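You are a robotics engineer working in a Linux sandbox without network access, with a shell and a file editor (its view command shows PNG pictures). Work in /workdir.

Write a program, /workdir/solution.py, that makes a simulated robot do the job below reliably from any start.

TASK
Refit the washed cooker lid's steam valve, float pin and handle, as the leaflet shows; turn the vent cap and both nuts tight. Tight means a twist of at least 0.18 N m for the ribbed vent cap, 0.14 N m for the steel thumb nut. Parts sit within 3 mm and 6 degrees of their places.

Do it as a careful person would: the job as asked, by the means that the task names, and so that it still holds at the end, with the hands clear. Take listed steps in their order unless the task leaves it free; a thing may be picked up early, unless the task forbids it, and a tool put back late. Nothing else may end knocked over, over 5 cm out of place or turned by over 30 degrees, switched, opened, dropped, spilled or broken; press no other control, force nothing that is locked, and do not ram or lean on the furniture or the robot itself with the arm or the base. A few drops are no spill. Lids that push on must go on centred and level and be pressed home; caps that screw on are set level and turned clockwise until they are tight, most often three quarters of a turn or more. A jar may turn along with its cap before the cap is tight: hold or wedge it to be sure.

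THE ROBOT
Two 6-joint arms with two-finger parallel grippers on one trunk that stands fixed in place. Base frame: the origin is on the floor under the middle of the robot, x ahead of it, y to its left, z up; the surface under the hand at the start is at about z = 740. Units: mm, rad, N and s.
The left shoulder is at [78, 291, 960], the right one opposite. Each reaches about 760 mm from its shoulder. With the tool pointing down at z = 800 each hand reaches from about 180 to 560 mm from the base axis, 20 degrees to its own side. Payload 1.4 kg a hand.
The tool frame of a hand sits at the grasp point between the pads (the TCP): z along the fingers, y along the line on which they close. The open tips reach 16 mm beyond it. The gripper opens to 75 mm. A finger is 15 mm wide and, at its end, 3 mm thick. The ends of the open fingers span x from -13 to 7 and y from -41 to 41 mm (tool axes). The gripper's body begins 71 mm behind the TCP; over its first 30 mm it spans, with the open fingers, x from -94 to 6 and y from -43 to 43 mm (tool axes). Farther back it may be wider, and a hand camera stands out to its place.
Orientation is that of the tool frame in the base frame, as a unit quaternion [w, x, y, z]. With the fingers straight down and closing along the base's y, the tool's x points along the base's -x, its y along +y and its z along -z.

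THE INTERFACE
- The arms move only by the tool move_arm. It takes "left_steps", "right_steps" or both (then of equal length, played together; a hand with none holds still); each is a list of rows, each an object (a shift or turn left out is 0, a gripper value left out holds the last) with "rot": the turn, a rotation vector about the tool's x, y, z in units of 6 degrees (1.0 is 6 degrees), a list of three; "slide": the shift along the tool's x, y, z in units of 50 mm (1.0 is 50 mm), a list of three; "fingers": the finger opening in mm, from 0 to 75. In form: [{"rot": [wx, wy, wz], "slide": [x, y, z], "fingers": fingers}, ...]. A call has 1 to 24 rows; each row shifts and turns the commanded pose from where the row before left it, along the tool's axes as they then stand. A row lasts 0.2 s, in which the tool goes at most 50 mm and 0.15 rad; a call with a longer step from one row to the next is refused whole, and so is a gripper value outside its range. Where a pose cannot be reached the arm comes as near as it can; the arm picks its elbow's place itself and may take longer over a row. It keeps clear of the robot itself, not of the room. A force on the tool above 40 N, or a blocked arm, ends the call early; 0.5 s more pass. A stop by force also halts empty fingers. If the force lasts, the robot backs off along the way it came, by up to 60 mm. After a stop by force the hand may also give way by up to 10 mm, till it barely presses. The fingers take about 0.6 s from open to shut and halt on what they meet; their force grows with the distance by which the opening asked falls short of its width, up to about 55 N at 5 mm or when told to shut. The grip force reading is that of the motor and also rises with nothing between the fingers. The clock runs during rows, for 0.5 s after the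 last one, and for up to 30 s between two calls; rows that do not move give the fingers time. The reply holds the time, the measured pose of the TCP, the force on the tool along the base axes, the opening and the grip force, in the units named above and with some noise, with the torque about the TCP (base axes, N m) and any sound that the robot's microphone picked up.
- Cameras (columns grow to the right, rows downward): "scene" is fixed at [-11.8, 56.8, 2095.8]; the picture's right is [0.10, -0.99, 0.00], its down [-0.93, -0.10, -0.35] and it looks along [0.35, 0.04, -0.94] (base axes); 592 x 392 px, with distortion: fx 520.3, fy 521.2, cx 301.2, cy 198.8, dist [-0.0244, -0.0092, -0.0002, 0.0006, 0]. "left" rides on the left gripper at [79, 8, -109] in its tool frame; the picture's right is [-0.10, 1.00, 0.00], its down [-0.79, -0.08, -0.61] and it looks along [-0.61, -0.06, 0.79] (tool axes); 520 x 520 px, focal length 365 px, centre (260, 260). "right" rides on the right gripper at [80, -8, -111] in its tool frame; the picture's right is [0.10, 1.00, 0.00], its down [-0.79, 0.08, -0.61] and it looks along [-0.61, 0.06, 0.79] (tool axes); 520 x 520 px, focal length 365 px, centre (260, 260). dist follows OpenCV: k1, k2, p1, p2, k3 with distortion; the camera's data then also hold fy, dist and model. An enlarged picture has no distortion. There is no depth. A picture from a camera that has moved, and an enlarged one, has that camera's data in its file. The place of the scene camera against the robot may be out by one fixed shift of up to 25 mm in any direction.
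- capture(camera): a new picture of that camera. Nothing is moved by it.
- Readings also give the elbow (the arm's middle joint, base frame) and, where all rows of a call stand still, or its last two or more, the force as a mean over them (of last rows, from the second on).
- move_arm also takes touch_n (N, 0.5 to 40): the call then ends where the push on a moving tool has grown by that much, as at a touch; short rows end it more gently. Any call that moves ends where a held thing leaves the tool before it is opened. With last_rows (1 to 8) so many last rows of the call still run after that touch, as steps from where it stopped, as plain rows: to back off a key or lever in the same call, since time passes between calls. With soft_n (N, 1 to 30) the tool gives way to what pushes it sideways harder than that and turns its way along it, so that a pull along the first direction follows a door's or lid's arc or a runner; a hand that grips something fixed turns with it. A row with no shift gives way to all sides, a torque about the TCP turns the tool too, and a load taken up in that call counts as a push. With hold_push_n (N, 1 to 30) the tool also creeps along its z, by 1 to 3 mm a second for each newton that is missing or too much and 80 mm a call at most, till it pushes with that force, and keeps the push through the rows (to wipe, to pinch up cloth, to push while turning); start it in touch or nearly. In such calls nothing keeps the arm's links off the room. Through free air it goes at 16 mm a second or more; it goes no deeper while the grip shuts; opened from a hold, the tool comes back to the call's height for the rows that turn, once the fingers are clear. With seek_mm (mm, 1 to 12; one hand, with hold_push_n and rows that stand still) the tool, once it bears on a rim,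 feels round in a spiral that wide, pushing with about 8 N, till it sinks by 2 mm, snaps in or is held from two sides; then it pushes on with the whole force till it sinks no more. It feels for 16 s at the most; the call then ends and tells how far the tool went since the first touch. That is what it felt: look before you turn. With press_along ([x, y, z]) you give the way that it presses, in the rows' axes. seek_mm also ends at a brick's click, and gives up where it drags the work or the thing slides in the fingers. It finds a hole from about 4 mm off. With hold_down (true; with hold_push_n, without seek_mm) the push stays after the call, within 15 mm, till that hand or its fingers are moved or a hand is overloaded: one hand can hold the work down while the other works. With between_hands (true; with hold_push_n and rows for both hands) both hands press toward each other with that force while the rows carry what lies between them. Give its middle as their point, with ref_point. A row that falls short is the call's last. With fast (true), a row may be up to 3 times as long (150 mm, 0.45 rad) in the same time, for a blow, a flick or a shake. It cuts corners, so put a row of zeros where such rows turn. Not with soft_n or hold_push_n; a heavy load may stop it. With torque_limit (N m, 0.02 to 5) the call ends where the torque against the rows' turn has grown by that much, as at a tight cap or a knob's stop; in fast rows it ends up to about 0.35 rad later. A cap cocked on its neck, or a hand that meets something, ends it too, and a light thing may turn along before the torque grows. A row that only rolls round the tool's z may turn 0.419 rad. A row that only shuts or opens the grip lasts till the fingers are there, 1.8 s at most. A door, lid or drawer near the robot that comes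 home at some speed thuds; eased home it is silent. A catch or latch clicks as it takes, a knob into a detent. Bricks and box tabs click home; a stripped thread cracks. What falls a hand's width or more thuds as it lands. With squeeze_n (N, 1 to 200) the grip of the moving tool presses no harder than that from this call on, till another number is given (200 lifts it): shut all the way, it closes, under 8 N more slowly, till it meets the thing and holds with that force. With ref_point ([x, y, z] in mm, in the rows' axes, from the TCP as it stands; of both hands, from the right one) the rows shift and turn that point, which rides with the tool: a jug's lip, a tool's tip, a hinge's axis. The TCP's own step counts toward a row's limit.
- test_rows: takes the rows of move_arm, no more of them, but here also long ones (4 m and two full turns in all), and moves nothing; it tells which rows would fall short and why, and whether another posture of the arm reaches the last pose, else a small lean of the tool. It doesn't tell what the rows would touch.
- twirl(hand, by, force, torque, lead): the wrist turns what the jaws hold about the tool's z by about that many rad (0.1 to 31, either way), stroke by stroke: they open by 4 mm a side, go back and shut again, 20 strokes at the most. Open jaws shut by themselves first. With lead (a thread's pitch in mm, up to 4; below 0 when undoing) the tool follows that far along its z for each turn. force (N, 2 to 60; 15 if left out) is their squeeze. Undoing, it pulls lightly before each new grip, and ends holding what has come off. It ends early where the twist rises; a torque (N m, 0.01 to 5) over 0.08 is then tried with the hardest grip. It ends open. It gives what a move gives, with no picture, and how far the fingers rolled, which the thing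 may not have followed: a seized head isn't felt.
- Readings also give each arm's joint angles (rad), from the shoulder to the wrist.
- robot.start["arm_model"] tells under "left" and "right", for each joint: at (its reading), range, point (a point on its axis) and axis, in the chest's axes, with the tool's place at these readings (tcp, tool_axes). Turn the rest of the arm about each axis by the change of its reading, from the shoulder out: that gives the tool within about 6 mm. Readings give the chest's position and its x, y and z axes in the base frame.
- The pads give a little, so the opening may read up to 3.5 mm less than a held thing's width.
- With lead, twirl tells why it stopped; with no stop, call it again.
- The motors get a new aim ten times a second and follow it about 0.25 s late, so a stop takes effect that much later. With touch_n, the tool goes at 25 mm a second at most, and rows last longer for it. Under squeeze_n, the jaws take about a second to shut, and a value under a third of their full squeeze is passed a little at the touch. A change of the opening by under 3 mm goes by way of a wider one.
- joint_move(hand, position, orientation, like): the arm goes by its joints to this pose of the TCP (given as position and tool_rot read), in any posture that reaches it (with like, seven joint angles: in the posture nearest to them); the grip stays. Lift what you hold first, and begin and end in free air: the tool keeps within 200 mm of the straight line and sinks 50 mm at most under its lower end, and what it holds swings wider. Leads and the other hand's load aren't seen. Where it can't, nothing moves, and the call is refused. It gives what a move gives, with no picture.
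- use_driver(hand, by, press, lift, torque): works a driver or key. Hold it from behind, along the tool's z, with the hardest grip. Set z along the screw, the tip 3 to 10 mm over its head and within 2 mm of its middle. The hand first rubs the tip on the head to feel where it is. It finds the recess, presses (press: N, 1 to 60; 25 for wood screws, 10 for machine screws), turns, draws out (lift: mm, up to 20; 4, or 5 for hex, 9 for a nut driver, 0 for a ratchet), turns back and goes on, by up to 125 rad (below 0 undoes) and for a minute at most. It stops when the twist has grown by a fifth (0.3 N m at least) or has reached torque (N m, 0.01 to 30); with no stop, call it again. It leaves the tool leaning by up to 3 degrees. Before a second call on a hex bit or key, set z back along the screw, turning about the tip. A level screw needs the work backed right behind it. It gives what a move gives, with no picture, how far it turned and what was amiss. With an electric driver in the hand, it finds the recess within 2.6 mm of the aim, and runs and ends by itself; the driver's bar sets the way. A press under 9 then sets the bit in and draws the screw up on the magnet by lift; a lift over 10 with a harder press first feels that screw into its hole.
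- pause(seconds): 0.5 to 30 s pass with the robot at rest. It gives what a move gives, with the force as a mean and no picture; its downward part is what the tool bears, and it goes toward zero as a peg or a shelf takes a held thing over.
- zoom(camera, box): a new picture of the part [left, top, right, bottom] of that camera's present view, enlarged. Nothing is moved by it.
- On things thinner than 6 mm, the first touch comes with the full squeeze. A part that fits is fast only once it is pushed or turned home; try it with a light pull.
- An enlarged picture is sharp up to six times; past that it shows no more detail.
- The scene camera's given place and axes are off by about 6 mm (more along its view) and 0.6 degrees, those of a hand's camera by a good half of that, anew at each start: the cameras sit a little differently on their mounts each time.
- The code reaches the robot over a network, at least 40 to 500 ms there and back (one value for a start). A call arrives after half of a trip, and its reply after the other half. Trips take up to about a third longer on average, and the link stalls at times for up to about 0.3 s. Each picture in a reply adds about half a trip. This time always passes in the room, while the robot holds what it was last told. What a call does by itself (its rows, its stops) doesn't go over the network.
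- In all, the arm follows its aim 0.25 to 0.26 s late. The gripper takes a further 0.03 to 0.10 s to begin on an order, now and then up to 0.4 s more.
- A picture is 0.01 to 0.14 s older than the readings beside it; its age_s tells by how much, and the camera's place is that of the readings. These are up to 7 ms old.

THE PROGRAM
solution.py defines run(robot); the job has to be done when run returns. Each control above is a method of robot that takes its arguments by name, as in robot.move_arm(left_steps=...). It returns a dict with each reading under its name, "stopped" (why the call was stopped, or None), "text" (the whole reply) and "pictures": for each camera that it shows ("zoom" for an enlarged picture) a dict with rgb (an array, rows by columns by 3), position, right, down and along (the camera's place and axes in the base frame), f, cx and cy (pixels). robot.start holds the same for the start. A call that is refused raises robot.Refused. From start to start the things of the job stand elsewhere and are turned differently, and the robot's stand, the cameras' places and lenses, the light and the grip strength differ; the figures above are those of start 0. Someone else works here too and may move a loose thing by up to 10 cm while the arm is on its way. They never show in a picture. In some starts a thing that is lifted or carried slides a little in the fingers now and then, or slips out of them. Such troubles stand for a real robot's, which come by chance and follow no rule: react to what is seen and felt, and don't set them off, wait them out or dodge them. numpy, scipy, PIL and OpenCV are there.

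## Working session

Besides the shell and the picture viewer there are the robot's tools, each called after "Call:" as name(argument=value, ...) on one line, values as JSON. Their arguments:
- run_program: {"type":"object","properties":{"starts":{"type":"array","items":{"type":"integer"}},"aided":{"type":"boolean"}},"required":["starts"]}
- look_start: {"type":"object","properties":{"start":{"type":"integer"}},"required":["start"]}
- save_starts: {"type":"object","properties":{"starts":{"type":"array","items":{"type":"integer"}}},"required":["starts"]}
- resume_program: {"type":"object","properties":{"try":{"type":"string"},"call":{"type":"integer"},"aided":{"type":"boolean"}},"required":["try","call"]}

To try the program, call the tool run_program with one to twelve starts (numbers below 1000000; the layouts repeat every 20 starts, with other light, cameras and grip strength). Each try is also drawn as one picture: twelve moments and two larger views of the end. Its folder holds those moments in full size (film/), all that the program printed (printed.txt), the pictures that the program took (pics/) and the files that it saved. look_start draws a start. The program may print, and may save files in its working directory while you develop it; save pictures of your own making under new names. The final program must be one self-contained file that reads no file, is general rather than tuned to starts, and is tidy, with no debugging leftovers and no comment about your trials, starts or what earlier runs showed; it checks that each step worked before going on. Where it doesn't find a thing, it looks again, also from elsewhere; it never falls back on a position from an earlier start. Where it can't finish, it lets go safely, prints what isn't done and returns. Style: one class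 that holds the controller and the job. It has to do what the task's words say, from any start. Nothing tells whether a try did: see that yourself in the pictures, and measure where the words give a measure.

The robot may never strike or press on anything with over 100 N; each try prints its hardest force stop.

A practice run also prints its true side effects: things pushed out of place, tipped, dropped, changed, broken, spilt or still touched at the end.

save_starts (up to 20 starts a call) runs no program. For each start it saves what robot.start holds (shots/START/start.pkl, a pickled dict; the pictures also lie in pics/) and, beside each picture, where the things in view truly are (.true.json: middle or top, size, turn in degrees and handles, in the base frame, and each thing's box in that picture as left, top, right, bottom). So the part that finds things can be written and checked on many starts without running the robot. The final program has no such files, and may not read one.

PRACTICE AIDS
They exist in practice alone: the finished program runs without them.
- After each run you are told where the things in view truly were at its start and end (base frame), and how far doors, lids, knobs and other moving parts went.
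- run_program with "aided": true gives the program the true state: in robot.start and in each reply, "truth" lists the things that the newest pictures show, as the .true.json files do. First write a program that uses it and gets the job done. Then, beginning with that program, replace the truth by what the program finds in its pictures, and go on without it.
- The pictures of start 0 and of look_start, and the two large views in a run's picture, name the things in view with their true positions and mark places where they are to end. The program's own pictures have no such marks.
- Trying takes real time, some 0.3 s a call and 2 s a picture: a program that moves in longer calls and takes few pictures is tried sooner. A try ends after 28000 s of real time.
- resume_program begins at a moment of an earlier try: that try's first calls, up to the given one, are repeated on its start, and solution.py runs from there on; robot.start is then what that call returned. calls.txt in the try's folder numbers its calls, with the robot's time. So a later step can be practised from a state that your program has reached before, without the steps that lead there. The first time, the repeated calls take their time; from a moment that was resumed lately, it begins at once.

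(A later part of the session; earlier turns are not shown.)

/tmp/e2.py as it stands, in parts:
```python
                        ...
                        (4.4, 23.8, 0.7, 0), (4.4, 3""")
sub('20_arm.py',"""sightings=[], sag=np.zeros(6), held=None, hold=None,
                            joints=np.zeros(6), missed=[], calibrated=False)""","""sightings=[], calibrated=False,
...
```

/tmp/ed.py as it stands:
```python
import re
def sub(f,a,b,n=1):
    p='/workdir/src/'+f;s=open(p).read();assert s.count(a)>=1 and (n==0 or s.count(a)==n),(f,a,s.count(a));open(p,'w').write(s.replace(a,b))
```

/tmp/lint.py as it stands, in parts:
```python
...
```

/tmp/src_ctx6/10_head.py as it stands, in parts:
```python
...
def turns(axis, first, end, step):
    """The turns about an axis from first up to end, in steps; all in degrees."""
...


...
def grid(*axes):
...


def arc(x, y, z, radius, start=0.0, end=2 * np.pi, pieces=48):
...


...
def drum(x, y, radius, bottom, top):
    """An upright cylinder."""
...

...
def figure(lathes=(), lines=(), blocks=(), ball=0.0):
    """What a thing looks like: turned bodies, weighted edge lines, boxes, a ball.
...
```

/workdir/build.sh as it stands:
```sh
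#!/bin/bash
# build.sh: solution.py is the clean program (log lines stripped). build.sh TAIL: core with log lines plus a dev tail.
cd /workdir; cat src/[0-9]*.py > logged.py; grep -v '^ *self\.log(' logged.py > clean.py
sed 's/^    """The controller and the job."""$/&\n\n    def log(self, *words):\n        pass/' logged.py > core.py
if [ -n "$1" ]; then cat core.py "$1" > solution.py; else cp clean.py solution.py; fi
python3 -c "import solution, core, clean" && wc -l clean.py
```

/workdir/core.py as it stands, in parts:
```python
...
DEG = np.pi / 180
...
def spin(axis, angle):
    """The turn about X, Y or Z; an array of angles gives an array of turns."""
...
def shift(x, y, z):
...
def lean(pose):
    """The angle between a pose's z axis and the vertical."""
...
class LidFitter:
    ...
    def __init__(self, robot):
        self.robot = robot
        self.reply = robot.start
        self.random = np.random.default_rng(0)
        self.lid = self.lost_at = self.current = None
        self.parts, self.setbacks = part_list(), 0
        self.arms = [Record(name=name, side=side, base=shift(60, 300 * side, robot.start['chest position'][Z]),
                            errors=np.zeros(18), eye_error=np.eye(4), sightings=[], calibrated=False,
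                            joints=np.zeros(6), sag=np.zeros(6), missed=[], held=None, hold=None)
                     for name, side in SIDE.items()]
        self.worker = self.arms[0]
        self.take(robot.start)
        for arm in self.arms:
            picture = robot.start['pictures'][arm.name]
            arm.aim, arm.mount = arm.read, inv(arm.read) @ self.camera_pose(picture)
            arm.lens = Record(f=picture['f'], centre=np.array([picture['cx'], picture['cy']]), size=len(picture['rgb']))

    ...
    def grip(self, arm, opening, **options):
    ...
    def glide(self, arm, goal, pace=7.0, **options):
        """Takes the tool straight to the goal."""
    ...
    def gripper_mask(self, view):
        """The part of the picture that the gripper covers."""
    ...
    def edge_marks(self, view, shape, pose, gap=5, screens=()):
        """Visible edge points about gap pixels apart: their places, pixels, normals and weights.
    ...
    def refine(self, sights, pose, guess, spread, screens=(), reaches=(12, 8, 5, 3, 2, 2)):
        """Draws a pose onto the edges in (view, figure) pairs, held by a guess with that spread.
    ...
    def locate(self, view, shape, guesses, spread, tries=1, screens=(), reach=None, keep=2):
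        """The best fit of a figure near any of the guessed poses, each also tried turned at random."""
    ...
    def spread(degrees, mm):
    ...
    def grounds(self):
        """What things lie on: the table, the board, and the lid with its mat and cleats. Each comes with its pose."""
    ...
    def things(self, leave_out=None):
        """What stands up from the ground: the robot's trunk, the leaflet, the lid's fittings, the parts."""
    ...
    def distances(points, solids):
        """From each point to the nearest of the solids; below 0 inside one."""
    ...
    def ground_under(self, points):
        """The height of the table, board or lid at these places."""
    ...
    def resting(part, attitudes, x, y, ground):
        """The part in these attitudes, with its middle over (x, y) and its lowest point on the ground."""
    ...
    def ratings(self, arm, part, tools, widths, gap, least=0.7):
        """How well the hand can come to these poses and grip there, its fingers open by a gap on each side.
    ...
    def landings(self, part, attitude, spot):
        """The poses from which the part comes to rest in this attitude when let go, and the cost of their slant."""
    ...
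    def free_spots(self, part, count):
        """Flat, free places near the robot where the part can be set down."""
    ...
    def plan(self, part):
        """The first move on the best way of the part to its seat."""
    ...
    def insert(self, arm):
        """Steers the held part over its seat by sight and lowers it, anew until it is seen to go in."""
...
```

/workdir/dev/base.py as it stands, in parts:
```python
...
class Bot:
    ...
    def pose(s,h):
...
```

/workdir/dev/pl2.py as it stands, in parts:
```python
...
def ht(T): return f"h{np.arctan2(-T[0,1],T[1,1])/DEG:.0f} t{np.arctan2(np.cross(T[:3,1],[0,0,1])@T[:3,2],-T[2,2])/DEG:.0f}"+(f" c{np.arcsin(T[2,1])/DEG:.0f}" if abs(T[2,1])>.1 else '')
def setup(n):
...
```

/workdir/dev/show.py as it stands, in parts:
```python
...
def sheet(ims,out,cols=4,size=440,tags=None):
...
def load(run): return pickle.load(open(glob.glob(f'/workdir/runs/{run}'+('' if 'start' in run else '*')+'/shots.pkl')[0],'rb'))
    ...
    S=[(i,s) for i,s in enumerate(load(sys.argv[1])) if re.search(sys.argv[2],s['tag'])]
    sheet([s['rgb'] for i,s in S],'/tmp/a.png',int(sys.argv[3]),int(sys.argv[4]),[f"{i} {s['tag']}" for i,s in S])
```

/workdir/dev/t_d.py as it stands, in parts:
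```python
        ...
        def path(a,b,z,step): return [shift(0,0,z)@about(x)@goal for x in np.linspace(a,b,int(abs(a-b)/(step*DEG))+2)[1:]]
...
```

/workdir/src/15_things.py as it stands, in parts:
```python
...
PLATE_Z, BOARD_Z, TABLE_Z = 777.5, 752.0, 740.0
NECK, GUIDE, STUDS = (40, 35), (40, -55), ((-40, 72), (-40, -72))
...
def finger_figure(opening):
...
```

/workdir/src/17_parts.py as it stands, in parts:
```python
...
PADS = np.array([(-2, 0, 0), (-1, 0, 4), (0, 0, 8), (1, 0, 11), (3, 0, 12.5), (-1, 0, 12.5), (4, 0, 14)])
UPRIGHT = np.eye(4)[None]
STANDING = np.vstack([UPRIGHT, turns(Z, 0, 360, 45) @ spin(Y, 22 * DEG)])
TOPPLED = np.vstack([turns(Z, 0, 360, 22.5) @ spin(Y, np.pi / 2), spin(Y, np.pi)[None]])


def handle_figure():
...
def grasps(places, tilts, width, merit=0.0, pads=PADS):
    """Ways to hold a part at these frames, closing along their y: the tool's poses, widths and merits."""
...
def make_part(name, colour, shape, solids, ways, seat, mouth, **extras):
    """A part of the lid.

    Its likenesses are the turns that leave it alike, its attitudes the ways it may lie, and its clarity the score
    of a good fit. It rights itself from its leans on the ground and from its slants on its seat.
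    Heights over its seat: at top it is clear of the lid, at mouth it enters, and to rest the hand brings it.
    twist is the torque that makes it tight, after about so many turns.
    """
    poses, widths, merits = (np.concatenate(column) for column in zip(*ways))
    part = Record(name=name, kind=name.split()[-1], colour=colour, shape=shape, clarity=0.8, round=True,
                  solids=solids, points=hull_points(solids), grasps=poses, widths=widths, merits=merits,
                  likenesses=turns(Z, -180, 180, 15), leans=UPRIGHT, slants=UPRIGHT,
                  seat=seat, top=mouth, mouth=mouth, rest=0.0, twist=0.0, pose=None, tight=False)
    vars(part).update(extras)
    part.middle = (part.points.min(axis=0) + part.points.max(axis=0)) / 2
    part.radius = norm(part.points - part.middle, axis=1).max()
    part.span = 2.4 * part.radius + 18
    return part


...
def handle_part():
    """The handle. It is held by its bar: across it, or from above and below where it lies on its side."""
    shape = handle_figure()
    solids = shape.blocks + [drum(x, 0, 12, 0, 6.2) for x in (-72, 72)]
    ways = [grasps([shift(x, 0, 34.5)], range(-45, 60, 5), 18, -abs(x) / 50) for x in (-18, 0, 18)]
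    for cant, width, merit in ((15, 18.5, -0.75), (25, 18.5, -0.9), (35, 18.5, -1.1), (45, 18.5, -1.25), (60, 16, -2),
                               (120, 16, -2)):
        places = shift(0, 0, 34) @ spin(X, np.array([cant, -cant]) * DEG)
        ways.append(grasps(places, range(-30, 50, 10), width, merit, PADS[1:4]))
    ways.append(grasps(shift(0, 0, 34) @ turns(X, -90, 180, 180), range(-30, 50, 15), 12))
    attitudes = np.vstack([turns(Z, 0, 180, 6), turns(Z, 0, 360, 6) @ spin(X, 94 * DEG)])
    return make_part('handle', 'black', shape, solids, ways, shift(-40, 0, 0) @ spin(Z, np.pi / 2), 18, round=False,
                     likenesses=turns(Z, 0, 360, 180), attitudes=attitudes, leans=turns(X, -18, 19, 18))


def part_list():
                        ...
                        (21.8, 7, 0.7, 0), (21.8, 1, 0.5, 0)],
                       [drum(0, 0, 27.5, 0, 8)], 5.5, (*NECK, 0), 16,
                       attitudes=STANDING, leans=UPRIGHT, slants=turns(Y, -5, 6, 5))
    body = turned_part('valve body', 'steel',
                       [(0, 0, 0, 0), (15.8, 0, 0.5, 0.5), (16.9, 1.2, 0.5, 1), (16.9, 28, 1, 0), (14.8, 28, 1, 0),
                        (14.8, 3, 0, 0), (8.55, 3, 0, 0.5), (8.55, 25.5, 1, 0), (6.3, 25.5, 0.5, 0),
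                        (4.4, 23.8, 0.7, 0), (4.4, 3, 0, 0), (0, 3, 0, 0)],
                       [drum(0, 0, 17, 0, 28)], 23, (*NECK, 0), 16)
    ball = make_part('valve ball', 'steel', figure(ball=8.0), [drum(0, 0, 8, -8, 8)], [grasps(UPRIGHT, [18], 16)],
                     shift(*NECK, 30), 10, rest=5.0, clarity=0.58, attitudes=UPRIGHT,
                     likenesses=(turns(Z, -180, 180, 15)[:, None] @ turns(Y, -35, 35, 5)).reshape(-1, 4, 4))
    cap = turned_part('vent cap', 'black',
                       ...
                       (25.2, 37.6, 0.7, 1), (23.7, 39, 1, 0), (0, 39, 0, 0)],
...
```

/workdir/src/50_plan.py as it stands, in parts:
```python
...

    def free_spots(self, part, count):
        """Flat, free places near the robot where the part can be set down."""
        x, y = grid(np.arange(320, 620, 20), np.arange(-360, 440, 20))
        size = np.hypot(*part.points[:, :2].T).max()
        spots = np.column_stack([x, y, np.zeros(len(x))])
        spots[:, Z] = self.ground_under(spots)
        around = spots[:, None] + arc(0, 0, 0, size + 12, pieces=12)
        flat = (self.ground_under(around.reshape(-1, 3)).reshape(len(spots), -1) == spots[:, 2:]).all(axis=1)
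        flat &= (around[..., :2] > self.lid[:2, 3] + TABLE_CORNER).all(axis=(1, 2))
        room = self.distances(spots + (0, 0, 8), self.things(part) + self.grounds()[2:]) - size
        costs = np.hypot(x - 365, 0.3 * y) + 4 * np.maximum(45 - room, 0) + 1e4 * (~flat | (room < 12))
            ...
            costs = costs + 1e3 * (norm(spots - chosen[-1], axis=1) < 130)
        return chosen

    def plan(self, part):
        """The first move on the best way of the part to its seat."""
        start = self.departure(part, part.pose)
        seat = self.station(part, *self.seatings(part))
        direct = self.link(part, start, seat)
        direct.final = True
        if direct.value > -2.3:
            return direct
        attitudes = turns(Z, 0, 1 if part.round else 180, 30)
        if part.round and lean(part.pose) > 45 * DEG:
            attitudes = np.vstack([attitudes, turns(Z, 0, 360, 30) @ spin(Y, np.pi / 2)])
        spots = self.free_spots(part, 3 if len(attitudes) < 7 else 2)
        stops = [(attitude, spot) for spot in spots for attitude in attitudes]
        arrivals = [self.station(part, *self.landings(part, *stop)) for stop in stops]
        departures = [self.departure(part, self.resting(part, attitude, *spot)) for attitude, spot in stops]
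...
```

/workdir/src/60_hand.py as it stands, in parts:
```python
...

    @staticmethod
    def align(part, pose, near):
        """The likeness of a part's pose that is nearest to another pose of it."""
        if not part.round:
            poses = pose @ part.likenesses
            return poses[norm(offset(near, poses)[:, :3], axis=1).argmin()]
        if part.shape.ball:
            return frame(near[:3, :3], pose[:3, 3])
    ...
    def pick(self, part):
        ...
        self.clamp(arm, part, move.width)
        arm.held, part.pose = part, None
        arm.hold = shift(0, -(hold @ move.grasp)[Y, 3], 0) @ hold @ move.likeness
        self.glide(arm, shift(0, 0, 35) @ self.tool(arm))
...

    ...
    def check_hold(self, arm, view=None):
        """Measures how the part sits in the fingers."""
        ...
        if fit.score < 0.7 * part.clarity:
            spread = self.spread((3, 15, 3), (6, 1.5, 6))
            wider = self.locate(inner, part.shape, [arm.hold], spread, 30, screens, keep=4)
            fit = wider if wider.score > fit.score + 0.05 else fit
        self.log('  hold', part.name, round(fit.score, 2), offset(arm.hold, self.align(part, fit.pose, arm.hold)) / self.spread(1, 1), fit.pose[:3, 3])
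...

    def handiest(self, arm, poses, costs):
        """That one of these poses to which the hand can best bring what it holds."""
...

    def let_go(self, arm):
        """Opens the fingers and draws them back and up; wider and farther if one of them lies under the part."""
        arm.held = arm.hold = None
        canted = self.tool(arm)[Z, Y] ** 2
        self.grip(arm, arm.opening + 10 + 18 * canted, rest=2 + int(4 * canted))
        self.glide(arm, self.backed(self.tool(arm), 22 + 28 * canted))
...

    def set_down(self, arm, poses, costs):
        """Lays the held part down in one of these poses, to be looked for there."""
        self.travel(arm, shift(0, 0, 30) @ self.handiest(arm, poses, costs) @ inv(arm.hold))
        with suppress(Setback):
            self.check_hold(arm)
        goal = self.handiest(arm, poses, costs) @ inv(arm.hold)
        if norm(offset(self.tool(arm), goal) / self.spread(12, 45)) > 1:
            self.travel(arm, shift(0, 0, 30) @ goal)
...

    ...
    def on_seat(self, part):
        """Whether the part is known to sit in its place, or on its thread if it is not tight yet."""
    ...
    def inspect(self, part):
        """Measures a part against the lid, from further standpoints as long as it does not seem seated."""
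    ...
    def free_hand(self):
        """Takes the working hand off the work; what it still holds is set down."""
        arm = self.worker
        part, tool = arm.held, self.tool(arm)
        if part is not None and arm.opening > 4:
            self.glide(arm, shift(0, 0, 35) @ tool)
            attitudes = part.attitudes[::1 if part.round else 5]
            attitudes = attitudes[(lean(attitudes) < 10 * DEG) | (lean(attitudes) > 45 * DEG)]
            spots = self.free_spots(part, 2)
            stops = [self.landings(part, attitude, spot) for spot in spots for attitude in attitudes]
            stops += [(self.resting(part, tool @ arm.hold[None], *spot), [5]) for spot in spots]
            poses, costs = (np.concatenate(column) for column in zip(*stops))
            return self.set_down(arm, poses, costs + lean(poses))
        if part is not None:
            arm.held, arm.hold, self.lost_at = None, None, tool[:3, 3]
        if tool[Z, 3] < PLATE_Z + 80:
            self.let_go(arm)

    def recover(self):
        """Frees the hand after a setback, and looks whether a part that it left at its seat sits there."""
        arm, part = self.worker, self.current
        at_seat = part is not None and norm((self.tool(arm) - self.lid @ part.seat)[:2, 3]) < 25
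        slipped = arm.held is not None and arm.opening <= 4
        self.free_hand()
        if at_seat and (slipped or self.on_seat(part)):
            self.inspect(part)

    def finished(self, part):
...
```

View /workdir/runs/040_start209/film.png

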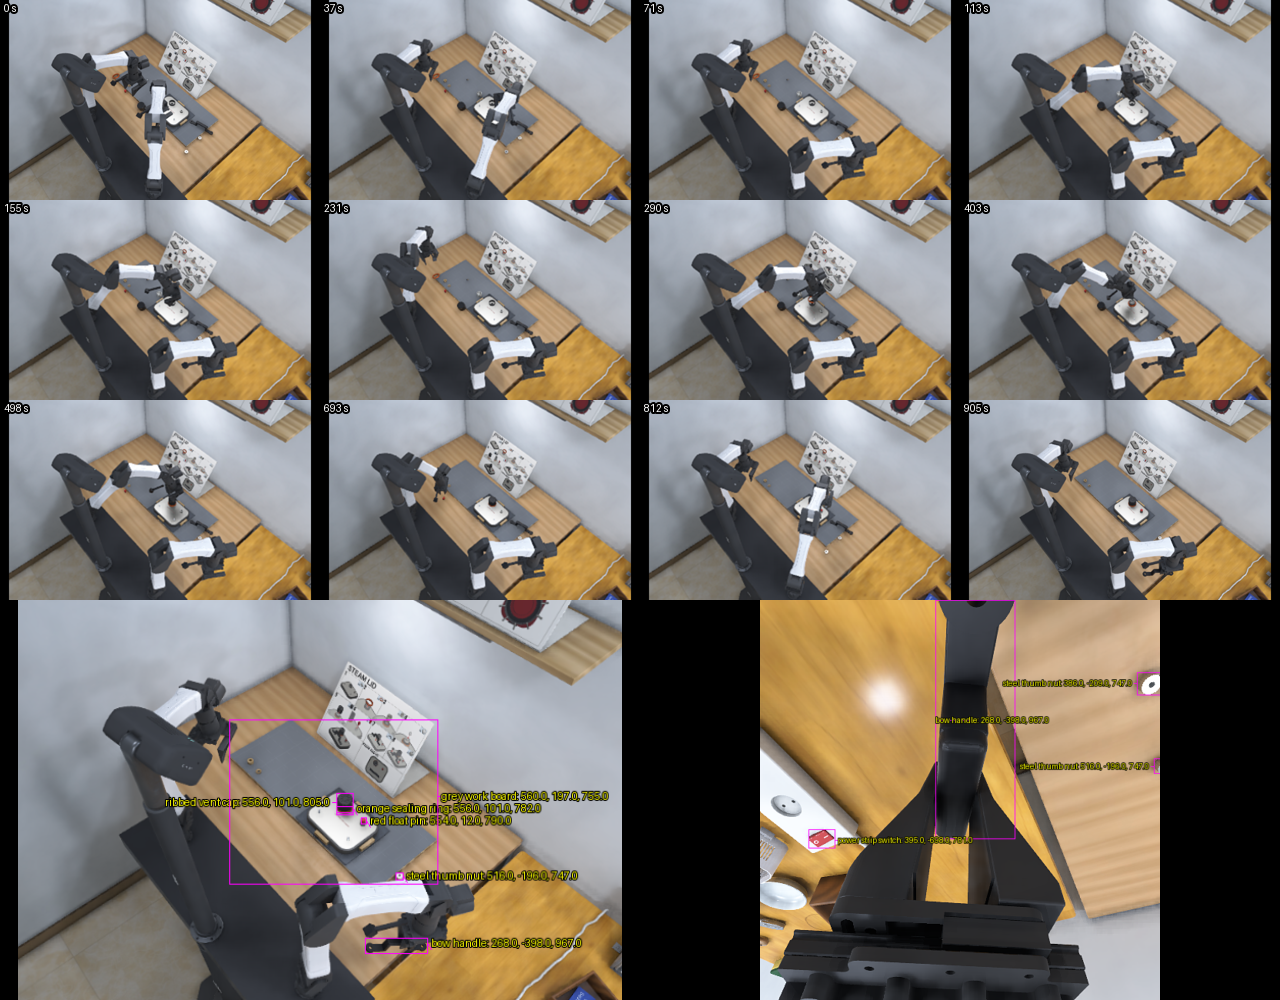

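```bash
cd /workdir; cat > /tmp/r9.py <<'E'
import sys;sys.path.insert(0,'/workdir/dev')
from pl2 import *
s=setup(9)
for p in s.parts[:5]: p.pose=s.lid@p.seat
h=s.parts[5];print('lid',s.lid[:3,3],'handle',h.pose[:3,3],h.pose[:3,0],[p.pose[:3,3] for p in s.parts[6:]])
m=s.plan(h);print(m.arm.name,m.value,m.final,m.width,ht(h.pose@m.grasp))
arm=s.arms[1]
print('spots',s.free_spots(h,6))
for cant in (0,25,-25):
  for tilt in (-20,0,20,40):
    g=shift(0,0,34)@spin(X,cant*DEG)@spin(Y,np.pi-tilt*DEG)@shift(0,0,-8)
    arm.held,arm.hold,arm.opening=h,inv(g),17.;h.pose=None
    att=h.attitudes[::5];att=att[(lean(att)<10*DEG)|(lean(att)>45*DEG)]
    out=[]
    for spot in s.free_spots(h,5):
        poses,costs=(np.concatenate(c) for c in zip(*[s.landings(h,a,spot) for a in att]))
        r=s.ratings(arm,h,poses@g,np.array(17.),4.5,-2.5)-costs
        out.append(round(float(r.max()),1))
    print(cant,tilt,out)
E
OMP_NUM_THREADS=1 python3 /tmp/r9.py
```

```text
lid [515.   67.  777.5] handle [ 578. -149.  752.] [-0.23  0.97  0.  ] [array([ 516., -196.,  740.]), array([ 386., -209.,  740.])]
right -1.2322636372727422 True 18.5 h103 t20 c-15
spots [array([520., 300., 752.]), array([580., 420., 752.]), array([520., 300., 752.]), array([580., 420., 752.]), array([520., 300., 752.]), array([580., 420., 752.])]
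0 -20 [-inf, -inf, -inf, -inf, -inf]
0 0 [-inf, -inf, -inf, -inf, -inf]
0 20 [-inf, -inf, -inf, -inf, -inf]
0 40 [-inf, -inf, -inf, -inf, -inf]
25 -20 [-inf, -inf, -inf, -inf, -inf]
25 0 [-inf, -inf, -inf, -inf, -inf]
25 20 [-inf, -inf, -inf, -inf, -inf]
25 40 [-inf, -inf, -inf, -inf, -inf]
-25 -20 [-inf, -inf, -inf, -inf, -inf]
-25 0 [-inf, -inf, -inf, -inf, -inf]
-25 20 [-inf, -inf, -inf, -inf, -inf]
-25 40 [-inf, -inf, -inf, -inf, -inf]
```

```bash
cd /workdir; for d in runs/03[3-9]_start*; do grep -A14 -h 'PLAN handle' $d/log.txt 2>/dev/null | grep -v steer | head -1 | tr '\n' ' ' ; grep -m1 -h 'hold handle' $d/log.txt 2>/dev/null | tr '\n' ' '; echo $d; done | grep PLAN | sed 's/runs\///' | cut -c1-190 | grep -v ' 18.0 '; echo; for d in runs/03[3-9]_start*; do grep -h 'PLAN handle' $d/log.txt 2>/dev/null; done | awk '{print $(NF-2), $(NF-1)}' | sort | uniq -c
```

```text
[447 1429s] PLAN handle right -1.71 relay 12.0 7 [461 1465s]   hold handle 0.2 [-0.41  1.29 -1.09  0.75 -0.75 -0.34] [  2.71 -20.64  11.23] 034_start11
[631 1987s] PLAN handle right -1.35 final 18.5 7 [647 2016s]   hold handle 0.61 [ 2.11 -1.68  1.03 -0.57  4.37 -0.3 ] [ 9.74 12.75 32.09] 034_start8
[674 1891s] PLAN handle right -1.35 final 18.5 7 [692 1915s]   hold handle 0.68 [ 0.74  0.02 -0.05  0.29 -0.22  0.43] [ 9.   14.11 31.1 ] 035_start68
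[538 1827s] PLAN handle right -2.63 relay 12.0 7 [552 1854s]   hold handle 0.8 [-0.16  0.18  0.19  1.09  0.4  -0.69] [  2.82 -33.59  10.37] 035_start71
[611 1442s] PLAN handle right -1.51 final 18.5 7 [626 1462s]   hold handle 0.57 [ 0.78 -0.41  0.12 -0.16 -0.12  0.41] [14.76 14.18 30.19] 036_start88
[432 1094s] PLAN handle right -1.23 final 18.5 7 [450 1118s]   hold handle 0.68 [-0.54 -0.13  1.29  1.09  0.6   0.38] [11.25  9.42 36.33] 036_start89
[455 1129s] PLAN handle right -2.73 relay 12.0 7 [469 1149s]   hold handle 0.81 [ 0.37  0.16  0.84  0.5   0.45 -1.25] [  1.67 -33.51  10.33] 036_start91
[489 8s] PLAN handle right -2.67 relay 12.0 7 [508 47s]   hold handle 0.8 [ 0.99 -0.08  0.66 -0.24  0.42 -0.87] [  3.36 -33.62  13.71] 037_start91
[664 1627s] PLAN handle right -1.34 final 18.5 7 [682 1659s]   hold handle 0.67 [ 0.37 -0.19  0.51 -0.07 -0.02  0.84] [14.4  14.36 32.55] 039_start108
[444 1193s] PLAN handle right -2.27 relay 12.0 7 [462 1228s]   hold handle 0.79 [-0.23  0.28  0.19  0.51  0.23 -1.07] [  4.83 -33.76  13.1 ] 039_start111
[472 1270s] PLAN handle right -2.56 relay 12.0 7 [486 1293s]   hold handle 0.81 [ 0.27  0.31  0.14  0.3   0.16 -1.13] [  0.48 -33.81  10.31] 039_start131

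     48 final 18.0
      9 final 18.5
     21 relay 12.0
```

```bash
cd /workdir; for d in runs/03[5-9]_start*; do grep -h 'PECK valve ball' $d/log.txt 2>/dev/null | tr '\n' ' ' | cut -c1-100 | tr '\n' ' '; grep -h 'hold valve ball' $d/log.txt 2>/dev/null | tail -1 | sed 's/.*\] \[/[/' | tr '\n' ' '; echo ${d:5}; done | grep PECK | head -70
```

```text
[230 851s] PECK valve ball 0 -7.4 [0.   0.   0.   0.15 0.18 2.63] [1.8, -0.4, -0.2]  [ 4.04 -0.35 13.49] 035_start60
[490 1466s] PECK valve ball 0 -6.0 [ 0.    0.    0.   -0.97 -0.77  3.96] [-0.6, -1.1, 0.6]  [ 3.31  0.22 13.49] 035_start64
[213 709s] PECK valve ball 0 -7.1 [ 0.    0.    0.   -1.02  0.05  2.9 ] [-1.2, 1.1, 2.1]  [ 2.91 -0.24 13.66] 035_start67
[340 1183s] PECK valve ball 0 -7.8 [ 0.    0.    0.   -1.47 -0.37  2.19] [-1.0, 0.5, 0.5]  [ 4.49  0.11 12.34] 035_start68
[257 942s] PECK valve ball 0 -7.2 [ 0.    0.    0.   -1.67  0.33  2.84] [0.3, 0.2, 0.8]  [ 4.68 -0.12 13.8 ] 035_start69
[315 1246s] PECK valve ball 0 -7.8 [ 0.    0.    0.   -0.19 -0.12  2.22] [-0.2, 0.1, 0.1]  [ 4.37 -0.24 12.42] 035_start71
[233 807s] PECK valve ball 0 -7.2 [0.   0.   0.   0.3  0.16 2.76] [-1.2, 0.9, -0.4]  [ 3.39 -0.34 13.73] 035_start72
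[275 955s] PECK valve ball 0 -5.7 [ 0.    0.    0.   -0.23  0.22  4.32] [0.3, 0.5, 0.0]  [ 3.5  -0.26 12.61] 035_start73
[253 895s] PECK valve ball 0 -4.4 [ 0.    0.    0.    1.07 -0.17  5.62] [0.0, -0.6, 1.4]  [ 3.92 -0.3  13.5 ] 035_start74
[261 935s] PECK valve ball 0 -5.0 [ 0.    0.    0.    0.38 -0.18  5.04] [0.2, 0.4, 0.3]  [ 5.01 -0.23 13.96] 035_start75
[470 2315s] PECK valve ball 0 -7.6 [ 0.    0.    0.   -0.33  0.52  2.37] [-1.6, 0.3, 0.9]  [ 4.53 -0.2  14.7 ] 035_start78
[262 715s] PECK valve ball 0 -5.5 [ 0.    0.    0.    0.59 -0.78  4.55] [-0.8, -0.1, -0.4]  [ 3.68 -0.2  13.94] 036_start81
[255 741s] PECK valve ball 0 -6.8 [ 0.    0.    0.    1.69 -0.69  3.25] [0.0, -0.7, 1.5]  [ 3.69 -0.48 14.51] 036_start82
[202 592s] PECK valve ball 0 -7.2 [ 0.    0.    0.   -0.63  0.73  2.78] [-0.6, 0.7, 0.1]  [ 3.35 -0.33 12.95] 036_start83
[302 932s] PECK valve ball 0 -3.1 [ 0.    0.    0.   -0.75  0.27  6.86] [-2.2, 0.8, 0.9]  [ 5.11 -0.18 10.73] 036_start84
[491 1945s] PECK valve ball 0 -7.2 [ 0.    0.    0.   -0.52 -0.32  2.75] [-1.3, 1.2, 0.5]  [ 5.79 -0.33 13.56] 036_start85
[397 1383s] PECK valve ball 0 -6.0 [0.   0.   0.   1.38 0.09 3.99] [1.5, 0.2, 1.0]  [ 4.59 -0.37 13.22] 036_start86
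[312 881s] PECK valve ball 0 -1.9 [0.   0.   0.   1.35 0.75 8.07] [0.7, 1.3, 0.6] [316 897s] PECK va [ 5.45  0.26 13.87] 036_start88
[242 738s] PECK valve ball 0 -7.1 [0.   0.   0.   0.73 0.05 2.87] [2.9, -0.6, 1.6]  [ 3.85 -0.27 13.29] 036_start89
[264 756s] PECK valve ball 0 -5.7 [ 0.    0.    0.   -0.14  0.1   4.34] [0.5, 0.5, 0.8]  [ 5.03 -0.25 11.22] 036_start91
[269 823s] PECK valve ball 0 -4.7 [ 0.    0.    0.    0.49 -0.03  5.34] [0.6, -0.2, 1.2]  [ 3.95 -0.16 13.27] 036_start93
[263 867s] PECK valve ball 0 -4.4 [ 0.    0.    0.   -0.28  0.6   5.65] [0.2, 0.5, 0.2]  [ 4.77 -0.2  15.35] 036_start97
[264 796s] PECK valve ball 0 -7.4 [ 0.    0.    0.    0.06 -0.41  2.55] [-7.3, 2.6, -0.7]  [ 3.64 -0.17 14.63] 036_start98
[243 675s] PECK valve ball 0 -7.6 [0.   0.   0.   0.06 0.38 2.41] [-0.8, 0.1, -0.2]  [ 4.89 -0.26 14.06] 039_start100
[231 739s] PECK valve ball 0 -5.5 [ 0.    0.    0.   -0.41 -0.26  4.49] [-0.6, -0.2, 0.8]  [ 5.35 -0.2  13.28] 039_start103
[266 808s] PECK valve ball 0 -7.1 [ 0.    0.    0.   -1.4   1.01  2.9 ] [-1.6, 0.7, 0.5]  [ 5.04 -0.34 13.96] 039_start107
[357 872s] PECK valve ball 0 -3.5 [ 0.    0.    0.    0.39 -0.24  6.54] [-0.2, 0.2, 0.6]  [ 5.75  0.2  13.  ] 039_start108
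[231 619s] PECK valve ball 0 -6.3 [ 0.    0.    0.    0.22 -0.2   3.68] [-0.3, 0.4, 0.4]  [ 5.07 -0.32 14.37] 039_start110
[247 708s] PECK valve ball 0 -4.6 [ 0.    0.    0.   -0.34  0.45  5.44] [-0.1, -1.1, 0.7]  [ 4.01 -0.3  13.04] 039_start111
[223 658s] PECK valve ball 0 -4.8 [ 0.    0.    0.    0.31 -0.22  5.24] [-0.5, -0.1, 0.4]  [ 2.67 -0.28 12.27] 039_start112
[271 766s] PECK valve ball 0 -7.4 [0.   0.   0.   0.39 0.76 2.64] [0.9, -1.7, 0.7]  [ 4.04 -0.39 13.49] 039_start114
[257 797s] PECK valve ball 0 -6.0 [ 0.    0.    0.   -0.3   0.64  3.97] [0.5, -0.5, -0.6]  [ 5.13 -0.14 13.38] 039_start115
[292 796s] PECK valve ball 0 -5.3 [ 0.    0.    0.   -0.77 -0.03  4.74] [1.6, 0.3, 0.0]  [ 1.87 -0.25 10.65] 039_start116
[260 766s] PECK valve ball 0 -7.4 [ 0.    0.    0.    0.03 -0.54  2.6 ] [-0.4, -0.7, 0.7]  [ 3.29 -0.11 13.46] 039_start119
[279 790s] PECK valve ball 0 -7.7 [0.   0.   0.   0.38 0.64 2.27] [1.0, -0.6, 0.0]  [ 4.86 -0.29 13.67] 039_start131
```

```bash
cd /workdir; for d in runs/03[69]_start*; do grep -A60 -h 'PLAN valve ball' $d/log.txt | grep -m1 clamp | awk '{printf "%s ", $(NF-1)}'; done; echo
cat > /tmp/e1.py <<'E'
from ed import sub
sub('17_parts.py',"""    twist is the torque that makes it tight, after about so many turns.
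""","""    twist is the torque that makes it tight, after about so many turns. The fingers let go of it by their slack.
""")
sub('17_parts.py',"rest=0.0, twist=0.0, pose=None, tight=False)","rest=0.0, twist=0.0, slack=10.0, pose=None, tight=False)")
sub('17_parts.py',"""    ball = make_part('valve ball', 'steel', figure(ball=8.0), [drum(0, 0, 8, -8, 8)], [grasps(UPRIGHT, [18], 16)],
                     shift(*NECK, 30), 10, rest=5.0, clarity=0.58, attitudes=UPRIGHT,
""","""    # The ball's slack is small, as fingertips that spread inside the body would lift it out.
    ball = make_part('valve ball', 'steel', figure(ball=8.0), [drum(0, 0, 8, -8, 8)], [grasps(UPRIGHT, [18], 16)],
                     shift(*NECK, 30), 10, rest=5.5, slack=4.5, clarity=0.58, attitudes=UPRIGHT,
""")
sub('17_parts.py',"""TOPPLED = np.vstack""","""BAR = shift(0, 0, 34)
TOPPLED = np.vstack""")
sub('17_parts.py',"places = shift(0, 0, 34) @ spin(X,","places = BAR @ spin(X,")
sub('17_parts.py',"grasps(shift(0, 0, 34) @ turns(X, -90, 180, 180), range","grasps(BAR @ turns(X, -90, 180, 180), range")
sub('17_parts.py',"""BAR = shift(0, 0, 34)
TOPPLED = np.vstack([turns(Z, 0, 360, 22.5) @ spin(Y, np.pi / 2), spin(Y, np.pi)[None]])
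""","""TOPPLED = np.vstack([turns(Z, 0, 360, 22.5) @ spin(Y, np.pi / 2), spin(Y, np.pi)[None]])
BAR = shift(0, 0, 34)  # The middle of the handle's bar.
""")
sub('10_head.py',"missed=[], held=None, hold=None)","missed=[], held=None, hold=None, pickup=None)")
sub('60_hand.py',"""        arm.held, part.pose = part, None
""","""        arm.held, arm.pickup, part.pose = part, self.tool(arm), None
""")
sub('60_hand.py',"""            spread = self.spread((3, 15, 3), (6, 1.5, 6))
            wider = self.locate(inner, part.shape, [arm.hold], spread, 30, screens, keep=4)
""","""            guesses = [arm.hold] if part.round else self.rolled(arm.hold)
            wider = self.locate(inner, part.shape, guesses, self.spread((3, 15, 3), (6, 1.5, 6)), 30, screens, keep=4)
""")
sub('60_hand.py',"""    def handiest(self, arm""","""    @staticmethod
    def rolled(hold):
        \"\"\"The handle as held, then rolled half and all the way till its bar lies flat to the pads.\"\"\"
        cant = (np.arctan2(hold[Y, Z], hold[Y, Y]) + np.pi / 4) % (np.pi / 2) - np.pi / 4
        return hold @ BAR @ spin(X, np.linspace(0, cant, 3)) @ inv(BAR)

    def handiest(self, arm""")
sub('60_hand.py',"""        arm.held = arm.hold = None
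        canted = self.tool(arm)[Z, Y] ** 2
        self.grip(arm, arm.opening + 10 + 18 * canted,""","""        slack, canted = arm.held.slack if arm.held else 10, self.tool(arm)[Z, Y] ** 2
        arm.held = arm.hold = None
        self.grip(arm, arm.opening + slack + 18 * canted,""")
sub('60_hand.py',"""        \"\"\"Lays the held part down in one of these poses, to be looked for there.\"\"\"
""","""        \"\"\"Lays the held part down in the handiest of these poses.\"\"\"
""")
sub('60_hand.py',"""        goal = self.handiest(arm, poses, costs) @ inv(arm.hold)
        if norm(""","""        self.lay(arm, self.handiest(arm, poses, costs) @ inv(arm.hold))

    def lay(self, arm, goal):
        \"\"\"Lowers the tool to the goal and lets go; the part is to be looked for there.\"\"\"
        if norm(""")
sub('60_hand.py',"""        \"\"\"Takes the working hand off the work; what it still holds is set down.\"\"\"
        arm = self.worker
        part, tool = arm.held, self.tool(arm)
        if part is not None and arm.opening > 4:
            self.glide(arm, shift(0, 0, 35) @ tool)
            attitudes = part.attitudes[::1 if part.round else 5]
            attitudes = attitudes[(lean(attitudes) < 10 * DEG) | (lean(attitudes) > 45 * DEG)]
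            spots = self.free_spots(part, 2)
            stops = [self.landings(part, attitude, spot) for spot in spots for attitude in attitudes]
            stops += [(self.resting(part, tool @ arm.hold[None], *spot), [5]) for spot in spots]
            poses, costs = (np.concatenate(column) for column in zip(*stops))
            return self.set_down(arm, poses, costs + lean(poses))
        if part is not None:
            arm.held, arm.hold, self.lost_at = None, None, tool[:3, 3]
        if tool[Z, 3] < PLATE_Z + 80:
            self.let_go(arm)
""","""        \"\"\"Takes the working hand off the work. What it still holds is set down, at worst where it was taken up.\"\"\"
        arm = self.worker
        part, tool = arm.held, self.tool(arm)
        low = tool[Z, 3] < PLATE_Z + 80
        if part is not None and arm.opening > 4:
            with suppress(Setback):
                self.glide(arm, shift(0, 0, 35 * low) @ tool)
                self.set_down(arm, *self.havens(part, tool @ arm.hold))
            if arm.held is not None:
                self.lay(arm, shift(0, 0, 2.5) @ arm.pickup)
            return
        if part is not None:
            arm.held, arm.hold, self.lost_at = None, None, tool[:3, 3]
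        if low:
            self.let_go(arm)
""")
sub('60_hand.py',"""        if at_seat and (slipped or self.on_seat(part)):
            self.inspect(part)
""","""        if at_seat and (slipped or self.on_seat(part)):
            self.inspect(part)
""")
sub('50_plan.py',"""    def free_spots(self, part, count):
        \"\"\"Flat, free places near the robot where the part can be set down.\"\"\"
        x, y = grid(np.arange(320, 620, 20), np.arange(-360, 440, 20))
        size = np.hypot(*part.points[:, :2].T).max()
        spots = np.column_stack([x, y, np.zeros(len(x))])
        spots[:, Z] = self.ground_under(spots)
        around = spots[:, None] + arc(0, 0, 0, size + 12, pieces=12)
""","""    def free_spots(self, part, attitude, count):
        \"\"\"Flat, free places near the robot where the part can be set down in this attitude.\"\"\"
        x, y = grid(np.arange(320, 620, 20), np.arange(-360, 440, 20))
        length, size = part.points[:, :2].max(axis=0)
        spots = np.column_stack([x, y, np.zeros(len(x))])
        spots[:, Z] = self.ground_under(spots)
        along = np.linspace(size - length, length - size, 1 if part.round else 7)
        spines = spots[:, None] + np.outer(along, attitude[:3, X] * (1, 1, 0))
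        around = (spines[:, :, None] + arc(0, 0, 0, size + 12, pieces=12)).reshape(len(spots), -1, 3)
""")
sub('50_plan.py',"room = self.distances(spots + (0, 0, 8), self.things(part) + self.grounds()[2:]) - size","room = self.distances(spines + (0, 0, 8), self.things(part) + self.grounds()[2:]).min(axis=1) - size")
sub('50_plan.py',"""        return chosen

""","""        return chosen

    def havens(self, part, pose):
        \"\"\"The poses in which a part that is held in this one can be left anywhere, and their costs.\"\"\"
        attitudes = part.attitudes[::1 if part.round else 5]
        attitudes = attitudes[(lean(attitudes) < 10 * DEG) | (lean(attitudes) > 45 * DEG)]
        stops = [self.landings(part, attitude, spot) for attitude in attitudes
                 for spot in self.free_spots(part, attitude, 2)]
        stops += [(self.resting(part, pose[None], *spot), [5]) for spot in self.free_spots(part, pose, 2)]
        poses, costs = (np.concatenate(column) for column in zip(*stops))
        return poses, costs + lean(poses)

""")
sub('50_plan.py',"""        spots = self.free_spots(part, 3 if len(attitudes) < 7 else 2)
        stops = [(attitude, spot) for spot in spots for attitude in attitudes]
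""","""        count = 3 if len(attitudes) < 7 else 2
        stops = [(attitude, spot) for attitude in attitudes for spot in self.free_spots(part, attitude, count)]
""")
E
cd /tmp && python3 e1.py && cd /workdir && ./build.sh && python3 /tmp/lint.py; cat > /tmp/r9.py <<'E'
import sys;sys.path.insert(0,'/workdir/dev')
from pl2 import *
for n in map(int,sys.argv[1:]):
  s=setup(n)
  for p in s.parts[:5]: p.pose=s.lid@p.seat
  h=s.parts[5];h.pose=None;out=[]
  for arm in s.arms:
    for cant,tilt in ((0,-20),(0,20),(25,40),(-25,20),(90,0)):
      g=shift(0,0,34)@spin(X,cant*DEG)@spin(Y,np.pi-tilt*DEG)@shift(0,0,-8)
      arm.held,arm.hold,arm.opening=h,inv(g),17.
      poses,costs=s.havens(h,np.eye(4))
      r=s.ratings(arm,h,poses@g,np.array(17.),4.5,-2.5)-costs;P=poses[r.argmax()]
      out.append(f'{r.max():.1f}@{P[0,3]:.0f},{P[1,3]:.0f}')
      arm.held=None
  print(n,*out)
E
OMP_NUM_THREADS=1 python3 /tmp/r9.py 9 11 0 4 8 15
```

```text
13.7 14.0 14.0 14.0 14.0 14.1 14.1 14.0 14.1 13.9 14.3 13.9 14.1 14.0 13.9 14.0 14.0 14.2 14.0 14.1 14.0 13.8 14.3 13.7 Traceback (most recent call last):
  File "/tmp/e1.py", line 21, in <module>
    sub('10_head.py',"missed=[], held=None, hold=None)","missed=[], held=None, hold=None, pickup=None)")
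    ~~~^^^^^^^^^^^^^^^^^^^^^^^^^^^^^^^^^^^^^^^^^^^^^^^^^^^^^^^^^^^^^^^^^^^^^^^^^^^^^^^^^^^^^^^^^^^^^^^^^
  File "/tmp/ed.py", line 3, in sub
    p='/workdir/src/'+f;s=open(p).read();assert s.count(a)>=1 and (n==0 or s.count(a)==n),(f,a,s.count(a));open(p,'w').write(s.replace(a,b))
                                                ^^^^^^^^^^^^^^^^^^^^^^^^^^^^^^^^^^^^^^^^^
AssertionError: ('10_head.py', 'missed=[], held=None, hold=None)', 0)
Traceback (most recent call last):
  File "/tmp/r9.py", line 11, in <module>
    poses,costs=s.havens(h,np.eye(4))
                ^^^^^^^^
AttributeError: 'LidFitter' object has no attribute 'havens'
```

```bash
cd /tmp && python3 - <<'E'
s=open('/tmp/e1.py').read()
i=s.index("sub('10_head.py'")
open('/tmp/e2.py','w').write("from ed import sub\nsub('17_parts.py','slack=4.5','slack=5.5')\n"+s[i:].replace("'10_head.py'","'20_arm.py'"))
E
python3 e2.py && cd /workdir && ./build.sh && python3 /tmp/lint.py;  OMP_NUM_THREADS=1 python3 /tmp/r9.py 9 11 0 4 8 15
```

```text
1585 clean.py
unused def __init__
0 triple blanks; 0 trailing
9 -0.0@320,80 -0.0@340,-60 -0.0@340,-60 -0.0@340,-60 -2.0@323,-70 -0.0@360,-280 -0.0@320,-160 -0.0@480,-340 -0.0@480,-340 -2.0@360,-299
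11 -0.0@320,180 -0.0@340,-160 -0.0@340,-160 -0.0@340,-160 -2.0@310,163 -0.0@360,-320 -0.0@340,100 -0.0@340,100 -0.0@360,-320 -2.0@360,-339
0 -0.1@360,160 -0.0@360,-40 -0.0@360,-40 -0.0@360,-40 -2.0@343,-50 -0.1@320,-40 -0.0@340,-80 -0.0@360,100 -0.0@360,100 -2.0@350,-97
4 -0.0@360,140 -0.0@360,140 -0.0@360,0 -0.0@360,-140 -2.0@350,123 -0.1@360,-140 -0.0@360,-140 -0.0@360,0 -0.0@360,-140 -2.0@370,-157
8 -0.2@380,0 -0.0@360,-140 -0.0@380,0 -0.0@360,-140 -2.0@343,-10 -0.1@360,-140 -0.0@380,-140 -0.0@360,0 -0.0@380,-140 -2.0@383,-5
15 -0.0@320,180 -0.0@320,180 -0.0@520,160 -0.0@320,-40 -2.0@303,-50 -0.0@360,-320 -0.0@360,-320 -0.0@340,100 -0.0@360,-320 -2.0@360,-339
```

```bash
cd /tmp && cat > e3.py <<'E'
from ed import sub
sub('60_hand.py','''        """Frees the hand after a setback, and looks whether a part that it left at its seat sits there."""
        arm, part = self.worker, self.current
''','''        """Frees the hand after a setback, and looks at a part left at its seat, or at the body under a lost ball."""
        arm, part, (body, ball) = self.worker, self.current, self.parts[1:3]
''')
sub('60_hand.py','''            self.inspect(part)

    def finished''','''            self.inspect(part)
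        elif part is ball and ball.pose is None and self.on_seat(body):
            self.inspect(body)

    def finished''')
E
python3 e3.py && cd /workdir && ./build.sh && cat > /tmp/h9.py <<'E'
import sys,json;sys.path.insert(0,'/workdir/dev')
from pl2 import *
from show import sheet
s=setup(9);arm=s.arms[1];h=s.parts[5]
s.log=lambda *a:print(*a)
def view(name,op):
    j=json.load(open(f'/workdir/runs/040_start209/pics/{name}.json'));rgb=cv2.imread(f'/workdir/runs/040_start209/pics/{name}.png')[:,:,::-1].copy()
    v=Record(rgb=rgb,f=j['f'],centre=np.array([j['cx'],j['cy']])-.5,pose=arm.eye_error@arm.mount,tool=np.eye(4),opening=op,maps={});v.mask=s.gripper_mask(v);return v
vs=[view('502_right',75),view('507_zoom',32.5),view('510_zoom',32.5),view('475_right',14)]
sights=[(Record(**{**vars(v),'mask':None}),finger_figure(v.opening)) for v in vs];sp=s.spread(.5,3)
st=[s.locate(v,sh,[np.eye(4)],sp,6) for v,sh in sights]
fit=s.refine(sights,max(st,key=lambda x:x.score).pose,np.eye(4),sp,reaches=(8,5,3,2,2));print('fingers',fit.score);arm.eye_error=inv(fit.pose)
v=view('520_zoom',16)
ims=[]
for cant in (-25,-15):
  for tilt in (10,20):
    g=BAR@spin(X,cant*DEG)@spin(Y,np.pi-tilt*DEG)@shift(*-PADS[2])
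    for sg in (1,-1):
        arm.held,arm.hold,arm.opening=h,inv(BAR@spin(X,sg*cant*DEG)@spin(Y,np.pi-tilt*DEG)@shift(*-PADS[2])),16.
        t=time.time()
        try: s.check_hold(arm,v)
        except Setback as e: print(e)
        print(sg*cant,tilt,'cant now',np.arctan2(arm.hold[Y,Z],arm.hold[Y,Y])/DEG,round(time.time()-t,1))
    im=v.rgb.copy()
    for x,y in s.edge_marks(v,h.shape,arm.hold)[1]: cv2.circle(im,(int(x),int(y)),1,(0,255,0),-1)
    ims.append(im)
sheet(ims,'/tmp/a.png',4,420)
E
OMP_NUM_THREADS=1 python3 /tmp/h9.py
```

```text
1587 clean.py
fingers 0.6212131447352975
  hold handle 0.73 [ 25.01   9.45  -7.05   5.12 -14.75  -9.14] [10.47 -0.38 29.2 ]
-25 10 cant now 0.9544985667494672 1.0
  hold handle 0.73 [-23.38   9.66   5.78   5.12  13.99  -9.14] [10.47 -0.37 29.2 ]
25 10 cant now 0.9525991622087693 1.0
  hold handle 0.73 [ 23.63   6.35 -10.82   4.93 -14.64  -4.01] [15.47 -0.27 32.94]
-25 20 cant now 0.9669342500883733 1.0
  hold handle 0.73 [-22.32   6.63   8.96   4.93  14.1   -4.01] [15.47 -0.27 32.94]
25 20 cant now 0.9669342500883387 1.0
  hold handle 0.73 [ 15.33   9.6   -4.49   4.77  -9.17 -11.14] [10.47 -0.38 29.2 ]
-15 10 cant now 0.9535176738101 1.0
  hold handle 0.61 [-13.86  10.63   3.1    3.84   8.61 -10.6 ] [ 9.54 -0.19 29.74]
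15 10 cant now 0.8304012121213685 1.0
  hold handle 0.73 [14.43  6.47 -6.87  4.23 -9.07 -5.92] [15.47 -0.27 32.94]
-15 20 cant now 0.9669342500883698 1.0
  hold handle 0.73 [-13.14   6.64   5.     4.24   8.53  -5.92] [15.47 -0.27 32.94]
15 20 cant now 0.9623243581609189 1.0
```

View /tmp/a.png

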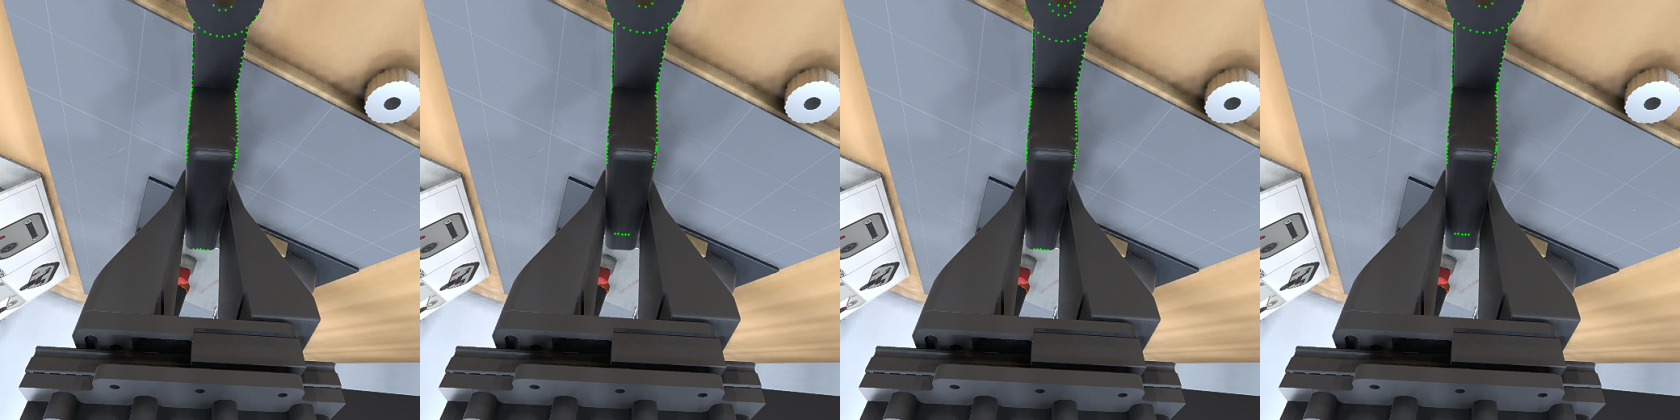

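```bash
cd /workdir; export OMP_NUM_THREADS=1; (timeout 500 python3 dev/mock.py 031_start49 0.08 PLAN 2>&1 | tail -25) & (timeout 500 python3 dev/pl2.py 11 9 4 6 2>&1 | cut -c1-400); wait; ./build.sh dev/t_f.py
```

```text
  low float pin -5.8 [552.  14. 809.] [438.  79. 867.] 24.80000808330006
  low float pin -5.8 [552.  14. 809.] [438.  79. 867.] 24.80000808330006
  low float pin -5.8 [552.  14. 809.] [438.  79. 867.] 24.80000808330006
PLAN handle right -1.23 final 18.5 7
  low handle -10.1 [475.  63. 808.] [453. -56. 887.] 28.679876517375305
  low handle -10.1 [475.  63. 808.] [453. -56. 887.] 28.679876517375305
  low handle -10.1 [475.  63. 808.] [453. -56. 887.] 28.679876517375305
  low handle -4.3 [470.  64. 814.] [449. -56. 893.] 28.679876517375305
PLAN left nut right -1.31 final 21.72 7
Setback: the left nut is not to be seen on its thread
The left nut stands firm against 0.50 N m
PLAN right nut right -0.67 final 21.72 7
Setback: the right nut is not to be seen on its thread
Setback: the right nut is not to be seen on its thread
Setback: the right nut is not to be seen on its thread
The right nut stands firm against 0.50 N m
Done: the sealing ring, 0.0 mm and 0.0 degrees off
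Done: the valve body, 0.0 mm and 0.0 degrees off
Done: the valve ball, 0.0 mm and 0.0 degrees off
Done: the vent cap, 0.0 mm and 0.0 degrees off
Done: the float pin, 0.0 mm and 0.0 degrees off
Done: the handle, 0.0 mm and 0.0 degrees off
Done: the left nut, 0.0 mm and 0.0 degrees off
Done: the right nut, 0.0 mm and 0.0 degrees off
{'move': 532, 'joint': 158, 'pause': 50, 'pic': 173} 3344 rows; cpu 26 low {'sealing ring': -54.5, 'valve body': -3.7, 'valve ball': -1.3, 'vent cap': -30.4, 'float pin': -5.8, 'handle': -10.1, 'left nut': -2.8}
11 18s handle: r -2.6 w12+7 h76 t15>h0 t15 c72 @360,-326,18 / r -0.2 w18+7 h-0 t20>h90 t20
9 7s 
4 8s ring: l -2.2 w55+7 h61 t53>h-30 t50 | cap: stroke l 67.5 t55 | pin: l -0.3 w16+7 h-0 t20>h-45 t20 @360,0,0 / r -1.4 w16+7 h45 t40>h15 t40
6 8s 
1587 clean.py
```

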